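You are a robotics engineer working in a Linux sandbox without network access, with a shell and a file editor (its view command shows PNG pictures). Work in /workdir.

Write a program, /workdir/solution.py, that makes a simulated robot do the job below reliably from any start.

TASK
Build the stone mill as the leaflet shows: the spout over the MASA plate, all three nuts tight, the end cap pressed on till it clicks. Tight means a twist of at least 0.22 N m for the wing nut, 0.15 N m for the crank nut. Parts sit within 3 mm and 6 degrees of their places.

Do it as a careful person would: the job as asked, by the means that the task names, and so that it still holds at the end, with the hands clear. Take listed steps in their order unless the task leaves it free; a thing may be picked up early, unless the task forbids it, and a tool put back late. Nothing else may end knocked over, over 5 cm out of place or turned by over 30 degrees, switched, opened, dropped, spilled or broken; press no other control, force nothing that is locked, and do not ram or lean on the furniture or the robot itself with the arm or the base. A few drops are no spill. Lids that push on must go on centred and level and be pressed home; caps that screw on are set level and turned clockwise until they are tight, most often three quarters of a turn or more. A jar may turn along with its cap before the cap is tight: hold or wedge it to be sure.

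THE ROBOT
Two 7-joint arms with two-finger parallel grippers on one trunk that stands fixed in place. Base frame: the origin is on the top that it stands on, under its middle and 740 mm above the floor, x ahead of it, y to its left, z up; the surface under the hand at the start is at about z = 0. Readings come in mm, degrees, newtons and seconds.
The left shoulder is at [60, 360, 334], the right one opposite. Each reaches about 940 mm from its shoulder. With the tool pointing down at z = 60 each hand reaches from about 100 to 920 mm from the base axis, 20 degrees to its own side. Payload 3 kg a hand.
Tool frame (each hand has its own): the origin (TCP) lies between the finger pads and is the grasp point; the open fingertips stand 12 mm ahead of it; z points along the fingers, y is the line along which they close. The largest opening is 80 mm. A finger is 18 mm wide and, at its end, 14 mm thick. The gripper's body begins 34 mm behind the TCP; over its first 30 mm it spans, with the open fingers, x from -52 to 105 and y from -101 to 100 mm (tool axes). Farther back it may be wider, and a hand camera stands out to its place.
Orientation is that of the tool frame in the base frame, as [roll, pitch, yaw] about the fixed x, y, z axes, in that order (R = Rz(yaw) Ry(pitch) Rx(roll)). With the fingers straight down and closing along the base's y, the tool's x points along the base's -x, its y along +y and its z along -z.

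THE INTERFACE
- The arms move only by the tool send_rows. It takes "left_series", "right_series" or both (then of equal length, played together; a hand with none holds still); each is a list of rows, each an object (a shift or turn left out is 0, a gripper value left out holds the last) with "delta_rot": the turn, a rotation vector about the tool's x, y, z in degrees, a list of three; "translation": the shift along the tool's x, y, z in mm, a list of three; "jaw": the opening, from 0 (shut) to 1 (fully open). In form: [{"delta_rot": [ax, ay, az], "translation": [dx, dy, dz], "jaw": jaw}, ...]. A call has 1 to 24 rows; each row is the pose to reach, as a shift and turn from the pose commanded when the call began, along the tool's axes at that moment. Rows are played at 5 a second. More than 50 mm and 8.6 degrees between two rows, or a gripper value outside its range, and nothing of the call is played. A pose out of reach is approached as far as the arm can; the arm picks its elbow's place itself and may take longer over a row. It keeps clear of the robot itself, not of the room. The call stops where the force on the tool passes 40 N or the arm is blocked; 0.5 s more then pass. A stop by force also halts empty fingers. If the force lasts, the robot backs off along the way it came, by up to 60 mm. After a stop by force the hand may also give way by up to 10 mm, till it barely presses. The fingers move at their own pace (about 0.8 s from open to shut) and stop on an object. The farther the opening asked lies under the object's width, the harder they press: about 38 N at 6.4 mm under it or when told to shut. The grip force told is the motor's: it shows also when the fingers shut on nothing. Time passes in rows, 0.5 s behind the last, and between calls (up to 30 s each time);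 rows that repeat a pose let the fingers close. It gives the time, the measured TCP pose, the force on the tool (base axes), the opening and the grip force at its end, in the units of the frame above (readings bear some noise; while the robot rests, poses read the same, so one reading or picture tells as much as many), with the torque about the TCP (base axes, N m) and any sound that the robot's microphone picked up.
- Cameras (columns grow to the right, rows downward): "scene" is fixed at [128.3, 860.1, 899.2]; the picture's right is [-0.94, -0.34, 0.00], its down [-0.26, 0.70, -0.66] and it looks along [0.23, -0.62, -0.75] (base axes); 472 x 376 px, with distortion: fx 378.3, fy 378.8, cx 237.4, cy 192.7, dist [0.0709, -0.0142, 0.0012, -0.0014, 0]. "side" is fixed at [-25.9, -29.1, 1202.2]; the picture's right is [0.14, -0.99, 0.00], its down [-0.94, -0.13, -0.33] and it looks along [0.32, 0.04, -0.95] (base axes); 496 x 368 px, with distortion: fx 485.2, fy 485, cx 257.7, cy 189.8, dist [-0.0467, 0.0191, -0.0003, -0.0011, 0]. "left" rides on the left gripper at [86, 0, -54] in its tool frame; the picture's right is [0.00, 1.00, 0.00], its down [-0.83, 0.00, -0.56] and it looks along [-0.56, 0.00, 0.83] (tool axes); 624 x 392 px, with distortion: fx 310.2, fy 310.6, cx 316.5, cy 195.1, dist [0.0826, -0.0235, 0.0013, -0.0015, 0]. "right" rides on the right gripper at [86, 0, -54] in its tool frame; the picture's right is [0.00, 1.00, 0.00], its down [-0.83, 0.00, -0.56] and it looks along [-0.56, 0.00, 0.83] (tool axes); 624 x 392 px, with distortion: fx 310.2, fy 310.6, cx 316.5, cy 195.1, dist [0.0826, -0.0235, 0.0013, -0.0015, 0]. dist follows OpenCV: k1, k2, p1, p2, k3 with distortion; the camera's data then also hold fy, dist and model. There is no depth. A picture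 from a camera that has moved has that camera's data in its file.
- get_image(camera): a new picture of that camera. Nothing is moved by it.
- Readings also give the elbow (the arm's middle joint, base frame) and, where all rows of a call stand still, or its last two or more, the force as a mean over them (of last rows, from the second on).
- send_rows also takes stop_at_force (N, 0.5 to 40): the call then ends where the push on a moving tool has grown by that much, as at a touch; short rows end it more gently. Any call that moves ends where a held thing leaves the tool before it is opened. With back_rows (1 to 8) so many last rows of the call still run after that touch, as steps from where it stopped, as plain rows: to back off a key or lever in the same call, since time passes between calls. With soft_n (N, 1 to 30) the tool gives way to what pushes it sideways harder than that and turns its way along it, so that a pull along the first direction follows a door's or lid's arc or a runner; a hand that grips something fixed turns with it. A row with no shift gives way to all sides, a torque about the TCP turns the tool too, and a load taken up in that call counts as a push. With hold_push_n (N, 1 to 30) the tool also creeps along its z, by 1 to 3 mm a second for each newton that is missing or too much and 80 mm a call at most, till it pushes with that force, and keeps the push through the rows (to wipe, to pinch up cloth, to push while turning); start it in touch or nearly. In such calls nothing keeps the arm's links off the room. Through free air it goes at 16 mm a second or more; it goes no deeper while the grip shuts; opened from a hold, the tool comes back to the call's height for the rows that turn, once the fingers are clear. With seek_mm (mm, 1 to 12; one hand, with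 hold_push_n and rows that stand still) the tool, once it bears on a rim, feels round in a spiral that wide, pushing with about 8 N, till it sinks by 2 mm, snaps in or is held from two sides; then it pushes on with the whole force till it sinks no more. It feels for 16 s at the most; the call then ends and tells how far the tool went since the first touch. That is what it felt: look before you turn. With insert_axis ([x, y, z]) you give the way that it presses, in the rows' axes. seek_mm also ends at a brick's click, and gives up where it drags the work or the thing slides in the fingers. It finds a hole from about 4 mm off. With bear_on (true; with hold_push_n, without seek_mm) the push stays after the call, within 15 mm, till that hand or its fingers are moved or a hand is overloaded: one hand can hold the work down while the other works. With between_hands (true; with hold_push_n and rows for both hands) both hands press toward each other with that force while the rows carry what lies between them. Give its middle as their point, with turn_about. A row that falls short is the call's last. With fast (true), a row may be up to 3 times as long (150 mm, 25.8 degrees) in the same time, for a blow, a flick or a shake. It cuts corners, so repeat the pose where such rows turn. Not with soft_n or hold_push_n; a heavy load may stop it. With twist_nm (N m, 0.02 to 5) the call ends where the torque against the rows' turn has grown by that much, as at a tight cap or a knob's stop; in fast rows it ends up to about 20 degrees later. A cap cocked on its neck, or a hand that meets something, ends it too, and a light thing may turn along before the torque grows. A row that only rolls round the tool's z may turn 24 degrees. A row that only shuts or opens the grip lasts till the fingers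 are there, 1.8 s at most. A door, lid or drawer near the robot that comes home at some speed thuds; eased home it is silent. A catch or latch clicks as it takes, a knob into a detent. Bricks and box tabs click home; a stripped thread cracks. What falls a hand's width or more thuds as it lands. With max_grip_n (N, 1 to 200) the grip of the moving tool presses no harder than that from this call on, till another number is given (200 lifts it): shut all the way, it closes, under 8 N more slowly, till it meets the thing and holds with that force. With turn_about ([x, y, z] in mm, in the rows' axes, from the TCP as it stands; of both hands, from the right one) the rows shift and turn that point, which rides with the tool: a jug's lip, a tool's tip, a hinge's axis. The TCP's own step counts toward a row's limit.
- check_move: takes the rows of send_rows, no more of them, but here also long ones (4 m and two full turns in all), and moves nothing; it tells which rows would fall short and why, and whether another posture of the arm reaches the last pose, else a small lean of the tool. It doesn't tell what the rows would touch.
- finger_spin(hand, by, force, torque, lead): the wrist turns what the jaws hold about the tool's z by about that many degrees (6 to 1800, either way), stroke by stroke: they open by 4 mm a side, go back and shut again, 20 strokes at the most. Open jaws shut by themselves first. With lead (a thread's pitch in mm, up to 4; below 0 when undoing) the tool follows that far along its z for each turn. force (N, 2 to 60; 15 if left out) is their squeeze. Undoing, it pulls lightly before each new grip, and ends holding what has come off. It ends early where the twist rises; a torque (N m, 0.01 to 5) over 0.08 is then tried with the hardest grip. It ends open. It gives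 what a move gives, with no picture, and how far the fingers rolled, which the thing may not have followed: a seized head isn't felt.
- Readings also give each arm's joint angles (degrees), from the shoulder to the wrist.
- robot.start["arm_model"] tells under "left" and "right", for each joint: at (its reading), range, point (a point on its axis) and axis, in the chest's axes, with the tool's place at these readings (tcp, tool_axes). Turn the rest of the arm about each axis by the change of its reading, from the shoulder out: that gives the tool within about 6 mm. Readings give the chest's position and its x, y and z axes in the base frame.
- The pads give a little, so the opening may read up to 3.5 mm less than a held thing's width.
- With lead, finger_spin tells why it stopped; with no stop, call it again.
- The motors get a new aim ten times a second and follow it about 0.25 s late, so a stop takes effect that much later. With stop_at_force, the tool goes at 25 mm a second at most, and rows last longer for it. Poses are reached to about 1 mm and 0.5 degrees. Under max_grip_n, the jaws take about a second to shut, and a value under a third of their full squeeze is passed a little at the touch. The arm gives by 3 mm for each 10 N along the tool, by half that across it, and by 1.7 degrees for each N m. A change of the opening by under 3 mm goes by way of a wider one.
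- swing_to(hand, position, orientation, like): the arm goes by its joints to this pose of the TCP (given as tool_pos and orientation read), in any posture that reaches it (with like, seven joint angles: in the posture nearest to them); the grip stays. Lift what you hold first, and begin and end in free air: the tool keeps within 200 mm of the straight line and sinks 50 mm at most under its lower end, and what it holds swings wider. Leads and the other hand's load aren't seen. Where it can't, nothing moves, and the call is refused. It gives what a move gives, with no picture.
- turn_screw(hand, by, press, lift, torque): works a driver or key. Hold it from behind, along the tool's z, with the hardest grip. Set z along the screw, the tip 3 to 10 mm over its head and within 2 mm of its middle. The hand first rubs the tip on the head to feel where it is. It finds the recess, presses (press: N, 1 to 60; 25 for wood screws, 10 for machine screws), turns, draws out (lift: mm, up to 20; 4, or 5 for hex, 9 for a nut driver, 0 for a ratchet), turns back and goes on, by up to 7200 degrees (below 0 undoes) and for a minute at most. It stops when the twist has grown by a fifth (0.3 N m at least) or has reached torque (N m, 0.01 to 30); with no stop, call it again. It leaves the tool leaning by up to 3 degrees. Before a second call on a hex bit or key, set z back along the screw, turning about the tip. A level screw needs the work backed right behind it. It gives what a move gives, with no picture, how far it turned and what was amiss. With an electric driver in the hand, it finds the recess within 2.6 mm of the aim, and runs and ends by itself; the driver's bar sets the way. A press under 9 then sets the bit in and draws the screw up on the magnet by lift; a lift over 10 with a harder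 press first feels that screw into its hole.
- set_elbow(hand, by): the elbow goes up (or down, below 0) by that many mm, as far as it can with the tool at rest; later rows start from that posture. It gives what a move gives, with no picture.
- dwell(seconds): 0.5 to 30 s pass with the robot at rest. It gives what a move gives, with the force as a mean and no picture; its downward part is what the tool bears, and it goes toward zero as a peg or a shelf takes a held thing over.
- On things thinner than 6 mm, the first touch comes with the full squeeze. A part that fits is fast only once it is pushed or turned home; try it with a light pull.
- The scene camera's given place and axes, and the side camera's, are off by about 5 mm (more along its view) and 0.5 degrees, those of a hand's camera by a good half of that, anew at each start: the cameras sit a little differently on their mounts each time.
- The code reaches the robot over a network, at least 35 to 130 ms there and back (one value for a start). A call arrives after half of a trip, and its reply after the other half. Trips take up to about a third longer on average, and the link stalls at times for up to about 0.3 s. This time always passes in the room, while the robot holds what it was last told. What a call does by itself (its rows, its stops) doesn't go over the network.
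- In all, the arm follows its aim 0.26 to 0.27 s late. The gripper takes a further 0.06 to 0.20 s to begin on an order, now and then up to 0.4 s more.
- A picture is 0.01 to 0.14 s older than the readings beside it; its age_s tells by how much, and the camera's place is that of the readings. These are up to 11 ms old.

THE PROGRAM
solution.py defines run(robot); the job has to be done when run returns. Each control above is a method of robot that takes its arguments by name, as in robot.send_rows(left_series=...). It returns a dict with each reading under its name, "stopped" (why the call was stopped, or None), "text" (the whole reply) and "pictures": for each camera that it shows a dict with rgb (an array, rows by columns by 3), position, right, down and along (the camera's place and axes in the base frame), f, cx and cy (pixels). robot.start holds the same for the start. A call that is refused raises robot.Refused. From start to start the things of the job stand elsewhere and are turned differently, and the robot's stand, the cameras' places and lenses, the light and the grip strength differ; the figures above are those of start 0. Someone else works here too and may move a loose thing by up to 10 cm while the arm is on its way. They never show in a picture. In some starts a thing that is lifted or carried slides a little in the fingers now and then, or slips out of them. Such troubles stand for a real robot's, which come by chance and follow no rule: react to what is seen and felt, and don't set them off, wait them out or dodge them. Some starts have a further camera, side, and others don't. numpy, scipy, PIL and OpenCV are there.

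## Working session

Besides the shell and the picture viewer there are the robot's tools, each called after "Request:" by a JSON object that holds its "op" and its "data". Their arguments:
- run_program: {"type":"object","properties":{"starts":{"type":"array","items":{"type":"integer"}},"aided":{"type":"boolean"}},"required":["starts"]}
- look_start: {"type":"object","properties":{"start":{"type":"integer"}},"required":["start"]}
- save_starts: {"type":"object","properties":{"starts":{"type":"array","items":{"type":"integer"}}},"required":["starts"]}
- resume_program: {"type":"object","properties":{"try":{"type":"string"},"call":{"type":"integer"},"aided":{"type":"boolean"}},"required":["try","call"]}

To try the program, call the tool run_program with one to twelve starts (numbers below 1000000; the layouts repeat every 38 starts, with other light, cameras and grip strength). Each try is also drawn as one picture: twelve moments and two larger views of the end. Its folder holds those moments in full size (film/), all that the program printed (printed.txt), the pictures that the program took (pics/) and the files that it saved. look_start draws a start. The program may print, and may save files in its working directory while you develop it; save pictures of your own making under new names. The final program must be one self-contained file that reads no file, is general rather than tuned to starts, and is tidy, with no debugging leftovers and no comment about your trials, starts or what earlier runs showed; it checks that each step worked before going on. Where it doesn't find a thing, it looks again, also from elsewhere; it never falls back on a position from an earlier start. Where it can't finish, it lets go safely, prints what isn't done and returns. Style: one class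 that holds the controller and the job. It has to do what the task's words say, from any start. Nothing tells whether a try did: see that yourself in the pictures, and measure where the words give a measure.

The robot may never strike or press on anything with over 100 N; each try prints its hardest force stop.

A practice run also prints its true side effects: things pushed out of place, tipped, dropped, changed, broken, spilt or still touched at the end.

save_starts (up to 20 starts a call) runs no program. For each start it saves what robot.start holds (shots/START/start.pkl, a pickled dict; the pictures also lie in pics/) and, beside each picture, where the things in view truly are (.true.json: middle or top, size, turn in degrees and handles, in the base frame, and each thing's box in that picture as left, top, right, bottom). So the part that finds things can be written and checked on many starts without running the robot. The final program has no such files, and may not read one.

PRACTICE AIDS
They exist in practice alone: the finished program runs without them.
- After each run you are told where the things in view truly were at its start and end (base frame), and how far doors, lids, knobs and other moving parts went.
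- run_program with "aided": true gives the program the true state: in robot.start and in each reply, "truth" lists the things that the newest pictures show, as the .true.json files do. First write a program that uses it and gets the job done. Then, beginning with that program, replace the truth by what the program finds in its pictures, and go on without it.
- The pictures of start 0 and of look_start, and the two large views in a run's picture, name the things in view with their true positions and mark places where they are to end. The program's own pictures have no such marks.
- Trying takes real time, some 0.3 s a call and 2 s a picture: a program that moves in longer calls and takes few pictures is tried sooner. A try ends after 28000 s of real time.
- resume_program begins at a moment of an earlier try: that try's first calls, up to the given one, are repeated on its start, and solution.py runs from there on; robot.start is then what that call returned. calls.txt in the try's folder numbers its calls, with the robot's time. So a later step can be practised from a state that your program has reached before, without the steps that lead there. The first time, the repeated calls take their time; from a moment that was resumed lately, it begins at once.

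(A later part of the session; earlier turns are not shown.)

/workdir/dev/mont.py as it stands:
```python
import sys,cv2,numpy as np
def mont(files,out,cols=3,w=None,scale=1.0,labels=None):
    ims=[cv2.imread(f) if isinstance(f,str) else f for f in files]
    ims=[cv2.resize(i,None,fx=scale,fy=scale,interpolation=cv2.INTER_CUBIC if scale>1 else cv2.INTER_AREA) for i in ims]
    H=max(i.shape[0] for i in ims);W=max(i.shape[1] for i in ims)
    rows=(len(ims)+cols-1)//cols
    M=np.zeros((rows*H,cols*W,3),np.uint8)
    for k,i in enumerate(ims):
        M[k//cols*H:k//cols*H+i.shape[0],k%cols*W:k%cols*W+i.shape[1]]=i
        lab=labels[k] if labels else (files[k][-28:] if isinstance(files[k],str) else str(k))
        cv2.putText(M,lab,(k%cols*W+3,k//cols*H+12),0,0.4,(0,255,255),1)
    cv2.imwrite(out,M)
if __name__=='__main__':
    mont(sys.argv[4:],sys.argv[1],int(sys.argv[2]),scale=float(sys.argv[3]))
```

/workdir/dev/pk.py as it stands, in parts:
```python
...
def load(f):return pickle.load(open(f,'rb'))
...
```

```bash
cd /workdir; cat src/n_see.py; cat dev/hook_base.py; cat dev/h9.py; cat dev/mk.sh; sed -n 1,38p dev/t13.py
```

```text
    # ------------------------------------------------------------ finding the mill and its parts

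    def look_from_above(self, hands, point, height, elevations=(90, 78, 66)):
        """A list with a view of the point, as near to the height and the first elevation as an arm gets; or an empty one."""
        ways = np.array(list(product((1, 1.3), elevations, range(0, 360, 30))))
        poses = np.array([viewpoint(point, far * height / np.sin(np.radians(steep)), steep, bearing) for far, steep, bearing in ways])
        screens = self.stand + [body for body in self.fixtures.values() if body[0] is not UNSEEN]
        clear = [unhidden(np.array([point], float) + (0, 0, 3), (pose @ MOUNT)[:3, 3], screens)[0] for pose in poses]
        costs = 3 * ways[:, 0] + np.abs(elevations[0] - ways[:, 1]) / 12 + np.where(clear, 0, 20)
        hand = self.reach(hands, poses, costs)
        return [self.look(hand)] if hand else []

    def sweep(self, xs, ys, height):
        """Views of the table from above these places, which are counted from the base."""
        spots = [self.base[:3, 3] + (x, y, 0) for k, y in enumerate(ys) for x in xs[::1 if k % 2 else -1]]
        divide = np.clip(50, min(spot[1] for spot in spots) + 1, max(spot[1] for spot in spots) - 1)
        return [view for spot in spots for view in self.look_from_above([self.HANDS[int(spot[1] < divide)]], spot, height)]

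    def mask(self, views, bodies=()):
        """Marks the pixels of each view that show neither the robot nor the wall nor the bodies."""
        for view in views:
            hidden = covered(view, finger_bodies(view.tool, view.opening) + self.stand + list(bodies))
            view.open = ~hidden & (table_points(view)[..., 0] < self.wall - 2)

    def survey(self):
        """Finds the base, the room round it and all the parts."""
        self.fixtures["unseen"] = (UNSEEN, np.eye(4))
        self.park("right")
        views = []
        for hand, spot in (("left", (350, 300, 0)), ("right", (350, -50, 0)), ("left", (400, 550, 0)), ("right", (400, -300, 0))):
            if self.base is None:
                views += self.look_from_above([hand], spot, 520)
                self.base = self.find_base(views)
        if self.base is None:
            raise Trouble("the mill's base is nowhere to be seen")
        views += self.sweep((-170, 130), (460, 230, 0, -230, -460), 440)
        self.study(views)
        del self.fixtures["unseen"]
        for _ in range(3):
            views += [view for part in self.unproven() for view in self.inspect(part)]
            self.find_parts(self.missing(), views)
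        self.map_clutter(views)

    def study(self, views):
        found = self.find_base(views)
        self.base = self.base if found is None else found
        self.calibrate(views)
        self.wall = 1000.0
        self.mask(views)
        self.base = max((self.base, self.base @ turn(z=180)), key=lambda pose: self.plate_contrast(views, pose))
        self.fixtures["base"] = (BASE, self.base)
        self.find_room(views)
        self.find_parts(self.missing(), views)
        self.map_clutter(views)

    def unproven(self):
        return sorted((part for part in self.parts.values() if part.pose is not None and not part.proven),
                      key=lambda part: -part.pose[1, 3])

    def inspect(self, part):
        """Looks at the part from close by, and forgets its place if it isn't there."""
        middle = apply(part.pose, part.shape.middle)
        height = 190 + 0.3 * norm(part.shape.high - part.shape.low)
        views = self.look_from_above(self.HANDS, middle, height, (74, 86, 62, 50))
        part.proven = not views or self.refit(part, views, anew=True) > 0.19
        if not part.proven:
            part.mistaken.append(middle)
            part.pose = None
        return views

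    def refit(self, part, views, spread=ON_TABLE, anew=False):
        """Fits a part on the table to the views and returns its score; anew also tries its other turns."""
        self.mask(views, self.bodies([part.name]))
        seeds = [part.pose]
        if anew and part.sort == "spindle":
            middle = shift(*apply(part.pose, part.shape.middle))
            seeds = [middle @ turn(z=angle) @ inv(middle) @ part.pose @ shift(z=z) for angle in SIDES for z in (-12, 0, 12)]
        elif anew and part.kind.period and not part.kind.outline_period:
            seeds = [part.pose @ turn(z=angle) for angle in range(0, 180, 15)]
        others = self.bodies([part.name])
        pose, support = max((fit_pose(views, part.shape, seed, spread, others) for seed in seeds), key=lambda fit: fit[1])
        part.support, part.agreement = support, overlap(views, part.shape, pose, part.kind.colours)
        part.pose = pose
        return support * part.agreement

    def missing(self):
        return [part for part in self.parts.values() if part.pose is None]

    def find_base(self, views):
        self.mask(views)
        grid = table_grid((150, 620), (-500, 800))
        evidence = level_map(views, [share_of(tints_of(view), (BOARD, RED)) for view in views], grid, 18)[0]
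        fits = []
        for pose in likely_places(evidence, grid, BASE, np.eye(4), 180, 5):
            pose = shift(*pose[:3, 3]) @ turn(z=wrap(yaw_of(pose), 180))
            fits += [fit_pose([view], BASE, pose, ON_TABLE) for view in best_views(views, pose[:3, 3], 2)]
        pose, support = max(fits, key=lambda fit: fit[1], default=(None, 0))
        return pose if support > 0.3 else None

    def calibrate(self, views):
        """Finds how each camera really sits on its hand, from the finger pads and from the base."""
        merged = [pad_view([view for view in views if view.hand == hand]) for hand in self.HANDS]
        pads = [(view, points, tangents, 4 * weights) for view in merged
                for points, tangents, weights in [pad_edges(view.opening)]]
        self.mount = {view.hand: rough_mount(view) for view in merged}
        for _ in range(2):
            for view in views:
                view.camera = view.told @ self.mount[view.hand]
            sights = [(view, *seen_edges(view, BASE, inv(view.camera) @ self.base, finger_bodies(view.tool, view.opening)))
                      for view in views]
            sights = [sight for sight in sights if len(sight[1]) > 150]

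            def trial(values):
                mounts = {hand: self.mount[hand] @ twist(six) for hand, six in zip(self.HANDS, values[3:].reshape(2, 6))}
                return mounts, self.base @ shift(*values[:2]) @ turn(z=values[2])

            def seen_as(values):
                mounts, base = trial(values)
                return ([inv(sight[0].told @ mounts[sight[0].hand]) @ base for sight in sights]
                        + [inv(MOUNT @ mounts[hand]) for hand in self.HANDS])

            spread = [3, 3, 3] + [2, 2, 2, 0.5, 0.5, 0.5] * 2
            self.mount, self.base = trial(fit_edges(sights + pads, seen_as, spread, (4, 2.5, 1.5))[0])
        for view in views:
            view.camera = view.told @ self.mount[view.hand]

    def plate_contrast(self, views, pose):
        """How much yellower the middle of the base's front is than its ends, if the base has this pose."""
        contrasts = [0.0]
        spots = apply(pose, [[(-85, y + k, z) for k in range(-24, 25, 6) for z in (5, 9, 13)] for y in (0, -75, 75)])
        for view in views:
            pixels, eye = pixels_of(view, spots), apply(inv(pose), view.camera[:3, 3])
            if eye[0] < -110 and in_picture(view, pixels).all() and sample(view.open.astype(np.float32), pixels).min() > 0.5:
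                tints = sample(tints_of(view), pixels).mean(1)
                contrasts.append((tints[1:] - tints[0])[:, :2].sum(1).min())
        return max(contrasts)

    def find_room(self, views):
        """Finds the wall and the leaflet."""
        grid = table_grid((self.base[0, 3] + 60, 950), (self.base[1, 3] - 600, self.base[1, 3] + 600))
        for view in views:
            view.bare = cv2.erode((bare_table(view) & view.open).astype(np.float32), np.ones((3, 3)))
        taken = not_bare(views, grid)[0]
        self.wall = np.percentile(np.where(taken, 0, grid[..., 0]).max(0), 70) + 3
        taken = np.where(grid[..., 0] < self.wall - 4, taken, 0.5).astype(np.float32)
        fits = [fit_pose(best_views(views, pose[:3, 3], 6), LEAFLET, pose, ON_TABLE)
                for pose in likely_places(taken, grid, LEAFLET, turn(z=-16), 33, 4)]
        if fits:
            self.fixtures["leaflet"] = (LEAFLET, max(fits, key=lambda fit: fit[1])[0])

    def candidates(self, name, views, grid, allowed):
        """Poses on the table at which the views may show this kind of part, with their scores, the best first."""
        sort = KINDS[name]
        evidence = level_map(views, [share_of(tints_of(view), sort.colours) for view in views], grid, sort.level)[0]
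        poses = likely_places(evidence, grid, sort.shape, sort.rest, sort.outline_period, 10, allowed)
        if name in ("spindle", "crank"):
            poses += [shift(*middle) @ turn(z=180) @ shift(*-middle) @ pose
                      for pose in poses[:3] for middle in [apply(pose, sort.shape.middle)]]
        rough = [(pose, best_views(views, apply(pose, sort.shape.middle), 4)) for pose in poses]
        rough = sorted(((overlap(near, sort.shape, pose, sort.colours), pose, near) for pose, near in rough),
                       key=lambda entry: -entry[0])
        found = []
        for agreement, pose, near in rough[:5]:
            if agreement > 0.5 * rough[0][0]:
                pose, support = fit_pose(near, sort.shape, pose, ON_TABLE, searches=1)
                found.append(Record(kind=name, pose=pose, support=support, agreement=overlap(near, sort.shape, pose, sort.colours)))
                found[-1].score = support * found[-1].agreement
        return sorted(found, key=lambda entry: -entry.score)

    def find_parts(self, parts, views, around=None):
        """Gives the parts the poses that suit the views best, the large ones first; it searches around a point if given."""
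        if around is None:
            grid = table_grid((-60, self.wall), self.base[1, 3] + np.array([-700, 700]))
        else:
            grid = table_grid(around[0] + np.array([-240, 240]), around[1] + np.array([-240, 240]))
        for large in (True, False):
            wanted = [part for part in parts if (norm(part.shape.high - part.shape.low) > 100) == large]
            self.mask(views, [body for body in self.bodies() if body[0] is not UNSEEN])
            allowed = large or ~large_patches(views, grid)
            found = [entry for sort in dict.fromkeys(part.sort for part in wanted)
                     for entry in self.candidates(sort, views, grid, allowed)]
            for entry in sorted(found, key=lambda entry: -entry.score):
                part = next((part for part in wanted if part.sort == entry.kind and part.pose is None), None)
                if part and entry.score > 0.12 and not self.taken(part, entry.pose):
                    part.pose, part.score = entry.pose, entry.score

    def taken(self, part, pose):
        """Whether the part would share its place with a known one, or lie where it was not found before."""
        middle = apply(pose, part.shape.middle)
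        for other in self.parts.values():
            if other.pose is not None and other is not part and not other.seated:
                for a, here, b, there in ((part, pose, other, other.pose), (other, other.pose, part, pose)):
                    spot = apply(inv(there) @ here, a.shape.middle)
                    if norm((spot - b.shape.middle)[:2] / (b.shape.high - b.shape.low)[:2]) < 0.5 and b.sort != "spindle":
                        return True
        return any(norm(middle - place) < 12 for place in part.mistaken)

    def map_clutter(self, views, cell=6.0):
        """Maps whatever else stands on the table, from where it hides the table top."""
        grid = table_grid((-60, self.wall - 8), self.base[1, 3] + np.array([-800, 800]), cell)
        self.mask(views)
        for view in views:
            known = covered(view, [body for body in self.bodies() if body[0] is not UNSEEN] + self.stand, 5)
            bare = (bare_table(view) & view.open) | known
            view.bare = cv2.erode(cv2.medianBlur(bare.astype(np.float32), 3), np.ones((5, 5)))
        table = np.zeros(grid.shape[:2], np.uint8)
        spots = np.argwhere(ndimage.binary_opening(~not_bare(views, grid)[0], iterations=4))
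        cv2.fillConvexPoly(table, cv2.convexHull(spots[:, ::-1].astype(np.int32)), 1)
        filled = np.zeros(table.shape + (36,), bool)
        for k in range(int(110 / cell)):
            filled[..., k] = np.all(not_bare(views, grid + (0, 0, k * cell)), 0)
        filled &= ndimage.binary_erosion(table, iterations=4)[..., None]
        filled &= ndimage.binary_dilation(filled[..., 1:4].all(2), iterations=6)[..., None]
        filled = np.maximum.accumulate(filled[..., ::-1], 2)[..., ::-1]
        distances = np.minimum(ndimage.distance_transform_edt(~filled) * cell - cell / 2, 100) if filled.any() else filled + 100.0
        self.clutter = Record(corner=grid[0, 0], cell=cell, distances=distances)

    def new_part(self, name):
        sort = name if name in KINDS else name.split(" ", 1)[1]
        return Record(name=name, sort=sort, kind=KINDS[sort], shape=KINDS[sort].shape, pose=None, seated=False, proven=False, relays=0, mistaken=[])


import pickle,time,os,json,sys,traceback
np.set_printoptions(precision=1,suppress=True,linewidth=200)
LOG=open('log.txt','w') if os.path.basename(os.getcwd())!='workdir' else sys.stdout
def log(*a):print(*a,file=LOG,flush=True)
KEYS=('mount','bias','base','parts','fixtures','wall','clutter','load','extra')
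class Dev(MillBuilder):
    nv=0;nc=0;tag='';extra=None
    def call(self,control,**a):
        t=time.time();h=a.get('hand') or ('left' if 'left_series' in a else 'right');t0=self.state['t']
        try:r=super().call(control,**a)
        except self.robot.Refused as e:
            log('  REFUSED',control,e);raise
        self.nc+=1;s=self.state
        x={k:v for k,v in a.items() if 'series' not in k and k not in('hand','position','orientation','like')}
        if control=='swing_to':x=f"like{np.array(a['like'])} q{self.joints(h)}"
        if control=='send_rows':r0=a[h+'_series'];x=f"n{len(r0)} {np.array(r0[-1]['translation'])}{np.array(r0[-1]['delta_rot'])} {x or ''}"
        tx=' '.join(l for l in r['text'].split('\n') if not any(l.startswith(k) for k in('left_','right_','chest','t: ','stopped (')) and 'joints allow' not in l)
        log(f"  #{self.nc} {s['t']:.1f} {control[:5]} {h[0]} {x or ''} -> {s[h+'_tool_pos']} {s[h+'_orientation']} F{s[h+'_force']} M{s[h+'_moment']} o{s[h+'_opening']} g{s[h+'_grip_force']} {r['stopped'] or ''} {tx[:400]}")
        return r
    def look(self,hand):
        v=super().look(hand);self.nc+=1
        v.tag=self.tag+'-'+sys._getframe(1).f_code.co_name
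        d={k:x for k,x in vars(v).items() if k!='tones'};d['rgb']=cv2.imencode('.png',v.rgb)[1]
        d['world']={n:(p.pose,p.seated) for n,p in self.parts.items()};d['load']={h:l and (l.part.name,l.pose) for h,l in self.load.items()};d['base']=self.base
        pickle.dump(d,open(f'v{self.nc:03d}_{v.tag.replace(" ","")}.pkl','wb'));log(f'  #{self.nc} look',hand,v.tag)
        return v
    def save(self,name):
        pickle.dump({'nc':self.nc,**{k:getattr(self,k) for k in KEYS}},open(f'ck_{name.replace(" ","")}.pkl','wb'));log('CHECKPOINT',name,self.nc)
    def restore(self,f):
        d=pickle.load(open(f,'rb'))
        for k,v in d.items():setattr(self,k,v)
        for p in self.parts.values():
            for k,v in vars(self.new_part(p.name)).items():
                if k in('kind','shape') or not hasattr(p,k):setattr(p,k,v)
    def inspect(self,part):
        self.tag=part.name;r=super().inspect(part);log('INSPECT',part.name,part.proven,f'{part.support:.2f} {part.agreement:.2f}',None if part.pose is None else (part.pose[:2,3],round(yaw_of(part.pose),1)));return r
    def note(self,*a):log('   ',*[np.round(x,2).tolist() if isinstance(x,(np.ndarray,float,np.floating)) else x for x in a])
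    def fit_part(self,part):
        self.tag=part.name;log('PART',part.name);super().fit_part(part);self.save(part.name)
    def cheat(self):
        s=self.s=int(os.getcwd().split('_start')[1].split('/')[0]);w=pickle.load(open('/workdir/dev/worlds.pkl','rb'))[s%38]
        self.base=w['base'];self.wall=w['wall'];bx,by=self.base[:2,3]
        self.fixtures={'base':(BASE,self.base),'leaflet':(LEAFLET,w['leaflet']),'div':(solid(block((-96,96),(-55,2),(0,88)),lathe([(0,102),(52,60)],190,-194),lathe([(0,90),(58,60)],-60,-179)),shift(bx+30,by-506))}
        for n,P in w['parts'].items():self.parts[n].pose=P;self.parts[n].proven=True
        self.park('right');views=[]
        for h,k in(('left',1),('right',-1)):
            for d in((-100,120*k,0),(60,0,0),(-60,-60*k,0)):views+=self.look_from_above([h],self.base[:3,3]+d,380)
        self.calibrate(views);self.fixtures['base']=(BASE,self.base);log('CAL',self.base[:2,3],yaw_of(self.base),[untwist(m) for m in self.mount.values()]);self.save('cheat')
def run(robot):
    b=Dev(robot);h='right';I=np.eye(4)
    def P(steps,opening=None,**o):
        T=b.reading(h);t=b.state['t']
        try:b.play(h,steps,opening,**o)
        except robot.Refused as e:return
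        b.note('moved',untwist(inv(T)@b.reading(h)),b.state['t']-t)
    circ=lambda n,r:[shift(r*np.cos(k*.8),r*np.sin(k*.8)) for k in range(n)]
    P([I]*8,hold_push_n=3,insert_axis=[1,0,0])
    P([shift(0,r*1.) for r in range(8)],hold_push_n=3,insert_axis=[.7,0,.7])
    P([I]*8,hold_push_n=5)
    P([I]*8,hold_push_n=8)
    P([I]*8,hold_push_n=3,stop_at_force=8)
    P([I]*8,hold_push_n=3,soft_n=2)
    # spin timing
    b.set_jaws(h,15)
    P([turn(z=22.5*(i+1)) for i in range(8)],hold_push_n=3,twist_nm=.3)
    t=b.state['t']
    rows=[dict(jaw=.6)]+[dict(delta_rot=[0,0,-22.5*(i+1)]) for i in range(8)]+[dict(delta_rot=[0,0,-180],jaw=15/80)]
    rows=[{'translation':[0,0,0],'delta_rot':[0,0,0],**r} for r in rows]
    b.call('send_rows',right_series=rows);b.expect(h,None);log('dt',b.state['t']-t)
    P([turn(z=60*(i+1)) for i in range(3)],fast=True)
    P([turn(z=-25.7*(i+1)) for i in range(7)],fast=True)
    b.set_jaws(h,0)
    T=b.reading(h);G=T.copy();G[:3,3]=(340,-120,30) if 0 else (T[0,3],T[1,3],T[2,3])
    log(robot.start.keys())
    tr=robot.start['truth'];log([(t['name'],t['centre']) for t in tr])
    pts=np.array([t['centre'][:2] for t in tr])
    best=max(((x,y) for x in range(250,520,10) for y in range(-400,-100,10)),key=lambda p:norm(pts-p,axis=1).min());log(best,norm(pts-best,axis=1).min())
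    b.glide(h,shift(*best,T[2,3])@DOWN);b.glide(h,shift(*best,40)@DOWN,20,stop_at_force=10);b.glide(h,shift(*best,5)@DOWN,1,stop_at_force=3)
    P([I]*8,hold_push_n=3);P(circ(16,2),hold_push_n=3);P(circ(16,2),hold_push_n=3);P(circ(16,2),hold_push_n=2)
    P([shift(z=-3)]);P([I]*4,hold_push_n=3,seek_mm=2);log(b.state['text'][-400:])
    P([shift(z=-3)]);P([I]*4,hold_push_n=10,seek_mm=1);
    P([shift(z=-30)])
    r=robot.get_image(camera='right');log(r.keys(),str(r.get('truth'))[:400])
#!/bin/bash
cd /workdir; cat dev/hook_base.py $1 > dev/_h.py; python3 dev/build.py dev/_h.py; python3 -c "import solution"; date
from dv import *
NM={'masa trough':'trough','mill spindle':'spindle','corn hopper':'hopper','mill bridge':'bridge','bearing bush':'bush','mill crank':'crank','crank grip':'grip'}
ORDER=['trough','bed stone','spindle','runner stone','feed worm','hopper','bridge','bush','first wing nut','second wing nut','crank','crank nut','grip','end cap']
def world(s):
    b=MillBuilder(Record(start=pickle.load(open(f'/workdir/shots/{s}/start.pkl','rb'))))
    T={t['name']:t for t in truth(s)};sp=T['mill spindle']['centre']
    d=T.get('narrow divider')
    if d:bx,by=d['centre'][0]-30,d['centre'][1]+506
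    else:bx,by={1:(335,30),5:(335,30),17:(385,80),23:(385,180),28:(385,180),29:(385,-20),31:(385,380)}[s]
    b.base=shift(bx,by);b.wall=bx+360;b.fixtures['base']=(BASE,b.base)
    L=T.get('stone mill leaflet');b.fixtures['leaflet']=(LEAFLET,shift(*L['centre'][:2])@turn(z=L['yaw']+90) if L else shift(bx+250,by))
    b.fixtures['div']=(solid(block((-96,96),(-55,2),(0,88)),lathe([(0,102),(52,60)],190,-194),lathe([(0,90),(58,60)],-60,-179)),shift(bx+30,by-506))
    for n,sh,P in tposes(s):
        n=NM.get(n,n)
        if n=='wing nut':n='second wing nut' if b.parts['first wing nut'].pose is not None else 'first wing nut'
        b.parts[n]=b.new_part(n);b.parts[n].pose=P
    for k,p in enumerate(b.missing()):p.pose=shift(bx-60,by+560-40*k)@p.kind.rest;print(s,'missing',p.name)
    for h in b.HANDS:b.state[h+'_joint angles']=[-65,-15,0,115,0,80,-45]
    return b
if __name__=='__main__':
  for s in map(int,sys.argv[1:]):
    b=world(s);o=[];t0=time.time()
    p=b.parts['spindle'];t=time.time();tr=b.plan_relay(p,b.seat_stations(p,b.step_for(p)));o.append(f'pre {tr.cost:.0f} {time.time()-t:.0f}s')
    if np.isfinite(tr.cost):p.pose=tr.pose
    for n in ORDER:
        if n not in b.parts:o.append(n+':none');continue
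        p=b.parts[n];st=b.step_for(p);t=time.time();txt=''
        try:
            for k in range(3):
                tr=b.plan_transfer(p,st);T=tr.pose@tr.grasp.pose
                lean=np.degrees(np.arcsin(T[2,0])) if tilt_of(T@DOWN)<89 else 90*np.sign(T[2,0])
                txt+=f"{'>' if k else ''}{tr.hand[0]}{lean:.0f}{'b' if T[0,2]<-.3 and abs(lean)>40 else ''}({tr.cost:.0f})"
                p.pose=tr.pose
                if tr.final:break
                p.relays+=1
        except Trouble as e:txt+='FAIL '+str(e)[:16];p.pose=st.poses[0]
        p.pose=raised(p.pose,-st.short);p.seated=True;o.append(f'{n.replace(" stone","").replace(" ","")[:7]} {txt}'+(f' {time.time()-t:.0f}s' if time.time()-t>8 else ''))
    print(s,b.base[:2,3].astype(int),f'{time.time()-t0:.0f}s',' | '.join(o),flush=True)
```

```bash
cd /workdir; cat src/e_find.py; cat dev/dv.py | head -70; cat dev/lg.py; ls runs; python3 - <<'E'
import json
print(json.dumps(json.load(open('shots/1/pics/000_scene.true.json')))[:1800] if 0 else '')
import glob
f=glob.glob('shots/1/**/*.true.json',recursive=True);print(f)
d=json.load(open(f[0]));print(json.dumps(d)[:1500])
E
```

```text
# ---------------------------------------------------------------- colours, and finding things by them

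GREY, RED, BRASS, HANDLE, BOARD = (-0.21, 0.34), (0.55, 0.26), (0.05, -0.5), (0.14, -0.17), (0.11, 0.14)
GLARE = (-0.24, 0.15)
CELL = 2.0
ON_TABLE = (3, 3, 0.01, 0.01, 0.01, 5)
NEAR_TABLE = (1.5, 1.5, 1.2, 0.01, 0.01, 2)
SNUG = (0.5, 0.3, 0.5, 0.5, 0.7, 0.7)


def tints_of(view):
    """Each pixel's redness, blueness and lightness, as logarithms, compared with the table top."""
    if view.tints is None:
        red, green, blue = cv2.split(np.log(cv2.GaussianBlur(view.rgb.astype(np.float32), (0, 0), 0.7) + 4))
        tints = np.dstack([red - green, blue - green, green])
        table = np.array([0.27, -0.45, 5.0], np.float32)
        for tolerance in (0.2, 0.1, 0.06):
            wooden = tints[(np.abs(tints[..., :2] - table[:2]) < tolerance).all(2)]
            if len(wooden) > 3000:
                table = np.median(wooden, 0)
        view.tints = tints - table
    return view.tints


def share_of(tints, colours):
    """How much of one of the colours there is in each tint, from 0 (bare table) to 1."""
    shares = []
    for a, b in colours:
        along = (tints[..., 0] * a + tints[..., 1] * b) / (a * a + b * b)
        beside = (tints[..., 0] * b - tints[..., 1] * a) / (a * a + b * b) / np.maximum(along, 0.7)
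        share = np.clip(1.5 * along - 0.25, 0, 1) * np.exp(-(beside / 0.55) ** 4)
        shares.append(np.clip(tints[..., 2] / 0.12 - 1, 0, 1) * (tints[..., 0] < -0.08) if (a, b) == GLARE else share)
    return np.max(shares, 0)


def bare_table(view):
    tints = tints_of(view)
    return (np.abs(tints[..., 0] - 0.01) < 0.065) & (np.abs(tints[..., 1] + 0.02) < 0.13) & (tints[..., 2] > -0.8)


def covered(view, bodies, margin=2):
    """The pixels behind the bodies, holes and all."""
    mask = np.zeros(view.rgb.shape[:2], np.uint8)
    for shape, pose in bodies:
        for piece in (p for p in shape.lofts if not p.hole):
            rings = [apply(inv(view.camera) @ pose, outline(piece, section, 8)[0]) for section in piece.sections]
            for points in map(np.vstack, zip(rings, rings[1:])):
                points = np.linspace(points, points.mean(0), 4)[:3].reshape(-1, 3)
                if (points[:, 2] > 10).any():
                    cv2.fillConvexPoly(mask, cv2.convexHull(project(view, points[points[:, 2] > 10]).astype(np.int32)), 1)
    return cv2.dilate(mask, np.ones((2 * margin + 1,) * 2, np.uint8)) > 0


def table_grid(xs, ys, cell=CELL):
    return np.stack(np.meshgrid(np.arange(*xs, cell), np.arange(*ys, cell), [0.0], indexing="ij"), -1)[:, :, 0]


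def level_map(views, images, grid, height):
    """The mean of the views' images, laid onto a level plane, and how well each cell was seen."""
    total, weights = 0, 1e-6
    for view, image in zip(views, images):
        local = apply(inv(view.camera), grid + (0, 0, height))
        pixels = project(view, local)
        weight = in_picture(view, pixels) * (local[..., 2] > 30) * sample(view.open.astype(np.float32), pixels)
        weight = weight * (abs(view.camera[2, 3] - height) / norm(local, axis=-1)) ** 6
        total, weights = total + weight * sample(image.astype(np.float32), pixels), weights + weight
    return (total / weights).astype(np.float32), weights


def footprint(shape, rest):
    """A filter for level maps that answers to the shape's outline from above, as it rests on the table."""
    corners = apply(rest, list(product(*zip(shape.low, shape.high))))
    half = CELL * np.ceil(norm(corners[:, :2], axis=1).max() / CELL + 5)
    grid = table_grid((-half, half + 1), (-half, half + 1))
    inside = np.any([distance(shape, apply(inv(rest), grid + (0, 0, z))) < 0.5
                     for z in np.arange(1, corners[:, 2].max(), 4)], 0)
    away = ndimage.distance_transform_edt(~inside)
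    around = (away > 1) & (away < 5)
    return (inside / inside.sum() - around / around.sum()).astype(np.float32)


def likely_places(evidence, grid, shape, rest, period, count, allowed=True):
    """The poses at which the shape's footprint matches a level map best."""
    kernel = footprint(shape, rest)
    middle = (len(kernel) - 1) / 2
    yaws = np.arange(0, max(period, 1), np.clip(300 / middle, 4, 20))
    best, best_yaw = np.full(evidence.shape, -1, np.float32), np.zeros(evidence.shape, np.float32)
    for yaw in yaws:
        turned = cv2.warpAffine(kernel, cv2.getRotationMatrix2D((middle, middle), yaw, 1), kernel.shape)
        answer = cv2.filter2D(evidence, -1, turned, borderType=cv2.BORDER_CONSTANT)
        best_yaw[answer > best] = yaw
        best = np.maximum(best, answer)
    peaks = np.argwhere((best == ndimage.maximum_filter(best, 9)) & (best > 0.1) & allowed)
    peaks = peaks[np.argsort(-best[tuple(peaks.T)])[:count]]
    return [shift(*grid[i, j]) @ turn(z=best_yaw[i, j]) @ rest for i, j in peaks]


def overlap(views, shape, pose, colours):
    """How well the shape's silhouette and the colours' patches agree, from 0 to 1."""
    both, either = 0.0, 1e-6
    for view in views:
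        corners = apply(inv(view.camera) @ pose, list(product(*zip(shape.low, shape.high))))
        if corners[:, 2].min() < 20:
            continue
        low, high = project(view, corners).min(0) - 5, project(view, corners).max(0) + 5
        pixels = np.stack(np.meshgrid(*np.linspace(low, high, 36).T), -1).reshape(-1, 2)
        usable = in_picture(view, pixels) & (sample(view.open.astype(np.float32), pixels[None])[0] > 0.5)
        if usable.sum() < 100:
            continue
        inside = np.zeros(len(pixels), bool)
        inside[usable] = ~unhidden(on_level(view, pixels[usable], -1), view.camera[:3, 3], [(shape, pose)])
        near = usable & ndimage.binary_dilation(inside.reshape(36, 36), iterations=5).ravel()
        if near.any():
            shares = share_of(sample(tints_of(view), pixels[near][None])[0], colours)
            both, either = both + np.minimum(shares, inside[near]).sum(), either + np.maximum(shares, inside[near]).sum()
    return both / (either + 20)


def fit_pose(views, shape, pose, spread, others=(), pivot=None, searches=2):
    """The pose near the given one that fits the edges in the views best, and the share of edges borne out.

    spread tells how far it may shift and turn along the axes of the pivot, a level frame if left out.
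    """
    frame, spread = shift(*pose[:3, 3]) if pivot is None else pivot, np.array(spread, float)
    before, after, values = np.array([inv(view.camera) @ frame for view in views]), inv(frame) @ pose, np.zeros(6)
    for stage in range(searches + 1):
        sights = [(view, *seen_edges(view, shape, ahead @ twist(values) @ after, finger_bodies(view.tool, view.opening) + list(others)))
                  for view, ahead in zip(views, before)]
        shown = [k for k, sight in enumerate(sights) if len(sight[1]) > 5]
        if not shown:
            return pose, 0.0
        sights = [sights[k] for k in shown]
        if stage < searches:
            values = values + search_edges(sights, lambda six: before[shown] @ twist(values + six) @ after, spread / 2 ** stage)
    values, support = fit_edges(sights, lambda six: before[shown] @ twist(six) @ after, spread, (2.5, 1.5), values)
    return frame @ twist(values) @ after, np.average(support, weights=[sight[3].sum() for sight in sights])


def pad_edges(opening):
    """Points, tangents and weights of the outline of both dark finger pads, in the tool's frame."""
    corners = [(9, 0, 9.1), (9, 9, 9.1), (9, 9, -6), (9, 8, -6), (-9, 8, -6), (-9, 0, -6), (-9, 0, 1)]
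    lines = [line(*ends, 0.7) for k, ends in enumerate(zip(corners, corners[1:])) if k != 2]
    points, tangents = (np.vstack([part[1:-1] for part in parts]) for parts in zip(*lines))
    points[:, 1] += opening / 2
    mirror = np.array([1, -1, 1])
    return np.vstack([points, points * mirror]), np.vstack([tangents, tangents * -mirror]), np.ones(2 * len(points))


def pad_view(views):
    """One camera's views merged into a view in which only its own fingers stay sharp."""
    merged = Record(**vars(views[0]))
    merged.tones = np.mean([view.tones for view in views], 0)
    return merged


def rough_mount(view):
    """The camera's shift on its mount, to a millimetre, from where the dark pads lie in its picture."""
    points, tangents, _ = pad_edges(view.opening)
    shifts = np.array(list(product(np.arange(-8, 8.1, 0.5), np.arange(-8, 8.1, 0.5), range(-12, 13))))
    local, normals = apply(inv(MOUNT), points), edge_pixels(view, points, tangents, inv(MOUNT))[1]
    light, contrasts = np.log(view.tones[..., 0] + 10), []
    for some in np.array_split(shifts, 10):
        pixels = project(view, local - some[:, None])
        contrasts.append(np.clip(sample(light, pixels + 2 * normals) - sample(light, pixels - 2 * normals), -0.5, 0.5).mean(1))
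    return shift(*shifts[np.abs(np.concatenate(contrasts)).argmax()])


def not_bare(views, points):
    """Which points have no bare table behind them in any of the views, and whether two views saw them."""
    solid_there, seen = np.ones(points.shape[:-1], bool), np.zeros(points.shape[:-1], int)
    for view in views:
        local = apply(inv(view.camera), points)
        pixels = project(view, local)
        inside = in_picture(view, pixels) & (local[..., 2] > 30)
        solid_there &= ~(inside & (sample(view.bare, pixels) > 0.5))
        seen += inside & (sample(view.open.astype(np.float32), pixels) > 0.5)
    return solid_there, seen > 1


def large_patches(views, grid):
    """The cells in or by patches that are too large for a small part, and in which no view shows the table top."""
    for view in views:
        view.bare = cv2.erode((bare_table(view) & view.open).astype(np.float32), np.ones((3, 3)))
    hidden = not_bare(views, grid + (0, 0, 4))[0].astype(np.uint8)
    large = cv2.morphologyEx(hidden, cv2.MORPH_OPEN, cv2.getStructuringElement(cv2.MORPH_ELLIPSE, (23, 23)))
    return cv2.dilate(large, np.ones((5, 5), np.uint8)) > 0


def best_views(views, point, count):
    """The views that show the point, nearest first."""
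    showing = []
    for view in views:
        local = apply(inv(view.camera), [point])
        pixel = project(view, local)
        if local[0, 2] > 30 and in_picture(view, pixel, 8)[0] and view.open[int(pixel[0, 1]), int(pixel[0, 0])]:
            showing.append((norm(local), view))
    return [view for _, view in sorted(showing, key=lambda pair: pair[0])[:count]]
import sys;sys.path.insert(0,'/workdir/dev')
from mill import *
import mill,pickle,glob,time
from mont import mont
np.set_printoptions(precision=2,suppress=True,linewidth=170)
CAL={'left':[0.2,-0.55,-3.93,0.07,-0.1,-0.07],'right':[1.32,3.48,-2.28,0,-0.02,0.01]}
def oldview(n,run='004_start0'):
    p,_,l=pickle.load(open(f'/workdir/runs/{run}/{n}.pkl','rb'))
    h=min(('left','right'),key=lambda h:abs(norm(np.array(l[h+'_tool_pos'])-p['position'])-102))
    v=make_view(p,l[h+'_opening']);v.camera=v.told@twist(CAL[h]);v.name=n;v.hand=h;return v
def overlay(v,items,size=420,others=None,pad=14,flip=True,label=None,box=None):
    pts=[];ws=[]
    for shape,pose in items:
        rel=inv(v.camera)@pose
        P,t,w=seen_edges(v,shape,rel,finger_bodies(v.tool,v.opening)+[o for o in items if o[1] is not pose]+(others or []))
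        pts.append(project(v,apply(rel,P)));ws.append(w)
    allp=np.vstack(pts);ws=np.concatenate(ws)
    ref=pts[0] if len(pts[0]) else np.array([[0,0],[623,391]])
    if box is not None:ref=np.array(box)
    lo=ref.min(0)-pad;hi=ref.max(0)+pad;c=(lo+hi)/2;k=size/(hi-lo).max()
    s=-k if flip else k
    M=np.array([[s,0,size/2-s*c[0]],[0,s,size/2-s*c[1]]])
    im=cv2.warpAffine(np.ascontiguousarray(v.rgb[:,:,::-1]),M,(size,size),flags=cv2.INTER_CUBIC)
    for p,w in zip(allp@M[:,:2].T+M[:,2],ws):
        cv2.circle(im,(int(p[0]*16),int(p[1]*16)),12,(0,255,0) if w>.55 else (255,255,0),-1,cv2.LINE_AA,4)
    if label:cv2.putText(im,label,(3,size-6),0,.42,(255,255,255),1)
    return im
def fitpose(vs,shape,pose,spread=(5,5,.3,.05,.05,8),reaches=(6,4,2.5,1.5)):
    for _ in range(2):
        S=[(v,*seen_edges(v,shape,inv(v.camera)@pose,finger_bodies(v.tool,v.opening))) for v in vs]
        P=lambda x:shift(*pose[:3,3]+x[:3])@turn(*x[3:6])@shift(*-pose[:3,3])@pose
        x,sup=fit_edges(S,lambda x:[inv(v.camera)@P(x) for v in vs],spread,reaches)
        pose=P(x);reaches=reaches[-2:]
    return pose,sup
def loadv(f,cal=None):
    d=pickle.load(open(f,'rb'));d['rgb']=cv2.imdecode(d['rgb'],1)
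    v=Record(**d);v.tints=None;v.tones=cv2.GaussianBlur(v.rgb.astype(np.float32)@OPPONENT.T,(0,0),0.6);v.name=f.split('/')[-1][:-4]
    if cal:v.camera=v.told@twist(cal[v.hand])
    return v
def runv(run,tag='',cal=None):return [loadv(f,cal) for f in sorted(glob.glob(f'/workdir/runs/{run}*/v[0-9]*_{tag}*.pkl'))]
def side(v,c,ra,rb,k=8,g=5,a=None):
    e=v.camera[:3,3]-c;e[2]=0;e=unit(e)
    a=np.array([-e[1],e[0],0]) if a is None else np.array(a,float)
    return grid(v,c,a,(0,0,1),ra,rb,k,g)
def grid(v,o,a,b,ra,rb,k=6,g=10):
    a=np.array(a,float);b=np.array(b,float)
    i,j=np.meshgrid(ra[0]+np.arange(int((ra[1]-ra[0])*k))/k,rb[1]-np.arange(int((rb[1]-rb[0])*k))/k)
    uv=pixels_of(v,np.array(o,float)+i[...,None]*a+j[...,None]*b).astype(np.float32)
    im=cv2.remap(np.ascontiguousarray(v.rgb[:,:,::-1]),uv[...,0],uv[...,1],cv2.INTER_CUBIC);o2=im.copy()
    for x in range(int(np.ceil(ra[0]/g))*g,ra[1],g):
        u=int(round((x-ra[0])*k));cv2.line(o2,(u,0),(u,9999),(255,255,0),1);cv2.putText(im,str(x),(u+2,24),0,.35,(255,0,0),1)
    for y in range(int(np.ceil(rb[0]/g))*g,rb[1],g):
        u=int(round((rb[1]-y)*k));cv2.line(o2,(0,u),(9999,u),(255,255,0),1);cv2.putText(im,str(y),(2,u-2),0,.35,(255,0,0),1)
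    return cv2.addWeighted(im,.75,o2,.25,0)
from map import truth
TSH={'masa trough':(TROUGH,turn(z=90)@shift(14.5,0,-12)),'bed stone':(BED,shift(z=-15)),'runner stone':(RUNNER,shift(z=-22)),'feed worm':(WORM,shift(z=-25)),'corn hopper':(HOPPER,shift(z=-27)),'mill bridge':(BRIDGE,shift(z=-6)),'bearing bush':(BUSH,shift(z=-11)),'mill crank':(CRANK,turn(z=180)@shift(37.5,0,-37)),'crank grip':(GRIP,shift(z=-27.5)),'wing nut':(WING_NUT,shift(z=-10.5)),'crank nut':(CRANK_NUT,shift(z=-8)),'end cap':(CAP,shift(z=-8)),'mill spindle':(SPINDLE,turn(y=-90)@shift(z=-96))}
def tposes(s):return [(t['name'],TSH[t['name']][0],shift(*t['centre'])@turn(z=t['yaw'])@TSH[t['name']][1]) for t in truth(s) if t['name'] in TSH]
SURV={0:'007',13:'007',**{s:'008' for s in(1,3,5,6,7,8,10,15,19,26,31,37)}}
def surv(s,tag=''):return runv(f'{SURV[s]}_start{s}/',tag) if 0 else [loadv(f) for f in sorted(glob.glob(f'/workdir/runs/{SURV[s]}_start{s}/v[0-9]*_{tag}*.pkl'))]
STAND=[(POLE,np.eye(4)),(PEDESTAL,shift(60,360)),(PEDESTAL,shift(60,-360))]
def survc(s,tag=''):
    M,P=pickle.load(open('/workdir/dev/cal.pkl','rb'))[s];vs=surv(s,tag)
    for v in vs:v.camera=v.told@M[v.hand];v.open=~covered(v,finger_bodies(v.tool,v.opening)+STAND)
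    return vs,P
import sys,re,glob
f=f'/workdir/runs/{sys.argv[1]}/log.txt';a=sys.argv[2] if len(sys.argv)>2 else '';b=sys.argv[3] if len(sys.argv)>3 else None
full=len(sys.argv)>4
on=not a;n=0
for l in open(f):
    if not on and a in l:on=True
    elif on and b and b in l:break
    if not on:continue
    l=l.rstrip()
    if ' swing ' in l and 'stopped' not in l:n+=1;continue
    if n:print(f'  ({n} swings)');n=0
    if ' look ' in l:l=' '.join(l.split()[:2])
    l=re.sub(r'stopped \(\w+ hand\): ','STOP ',l).replace('(the readings are from after the stop); the commanded pose is now the measured one','').replace('send_ ','').replace("'stop_at_force'",'saf')
    l=re.sub(r'(left|right)? ?joints allow.*?\]','',l)
    l=re.sub(r'\s+',' ',l).replace('[ ','[').replace(', ',' ')
    if not full:
        if l.startswith(' #') and 'look' not in l and 'STOP' not in l and 'seek' not in l and 'spin' not in l and 'finge' not in l:continue
        if ' look' in l:continue
    print(re.sub(r'head pan tilt: \[[^]]*\]','',l)[:330])
003_start0
004_start0
005_start0
006_start0
007_start0
007_start13
008_start1
008_start10
008_start15
008_start19
008_start26
008_start3
008_start31
008_start37
008_start5
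008_start6
008_start7
008_start8
009_start0
009_start1
009_start12
009_start16
009_start17
009_start2
009_start4
009_start9
010_start0
011_start0
012_start1
012_start4
013_start1
013_start4
014_start1
015_start1
016_start1
016_start10
016_start26
016_start6
017_start26

['shots/1/pics/000_side.true.json', 'shots/1/pics/000_scene.true.json', 'shots/1/pics/000_right.true.json', 'shots/1/pics/000_left.true.json']
{"time_s": 0.0, "things": [{"name": "masa trough", "centre": [271.0, 383.0, 12.0], "size": [158.0, 187.0, 24.0], "yaw": 66.0, "tilt": 0, "foot_top_z": [0.0, 24.0], "box": [124, 197, 174, 251]}, {"name": "bed stone", "centre": [554.0, 335.0, 15.0], "size": [109.0, 109.0, 30.0], "yaw": 154.0, "tilt": 0, "foot_top_z": [0.0, 30.0], "box": [160, 135, 179, 161]}, {"name": "mill spindle", "centre": [210.0, 45.0, 6.0], "size": [12.0, 12.0, 190.0], "yaw": 95.0, "tilt": 90, "foot_top_z": [0.0, 12.0], "box": [226, 229, 284, 242]}, {"name": "runner stone", "centre": [450.0, -271.0, 22.0], "size": [108.0, 108.0, 44.0], "yaw": -108.0, "tilt": 0, "foot_top_z": [0.0, 44.0], "box": [324, 143, 357, 175]}, {"name": "feed worm", "centre": [400.0, 226.0, 25.0], "size": [26.0, 26.0, 50.0], "yaw": -128.0, "tilt": 0, "foot_top_z": [0.0, 50.0], "box": [191, 178, 201, 189]}, {"name": "corn hopper", "centre": [293.0, -200.0, 27.0], "size": [116.0, 116.0, 54.0], "yaw": 174.0, "tilt": 0, "foot_top_z": [0.0, 54.0], "box": [310, 183, 346, 218]}, {"name": "mill bridge", "centre": [568.0, -404.0, 6.0], "size": [252.0, 41.0, 12.0], "yaw": 85.0, "tilt": 0, "foot_top_z": [0.0, 12.0], "box": [337, 119, 405, 132]}, {"name": "bearing bush", "centre": [119.0, -163.0, 11.0], "size": [27.0, 28.0, 22.0], "yaw": -79.0, "tilt": 0, "foot_top_z": [0.0, 22.0], "box": [318, 251, 327, 261]}, {"name": "mill crank",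 "centre": [197.0, -157.0, 37.0], "size": [98.0, 23.0, 74.0], "yaw": -87.0, "tilt": 0, "foot_top_z": [0.0, 74.0],
```

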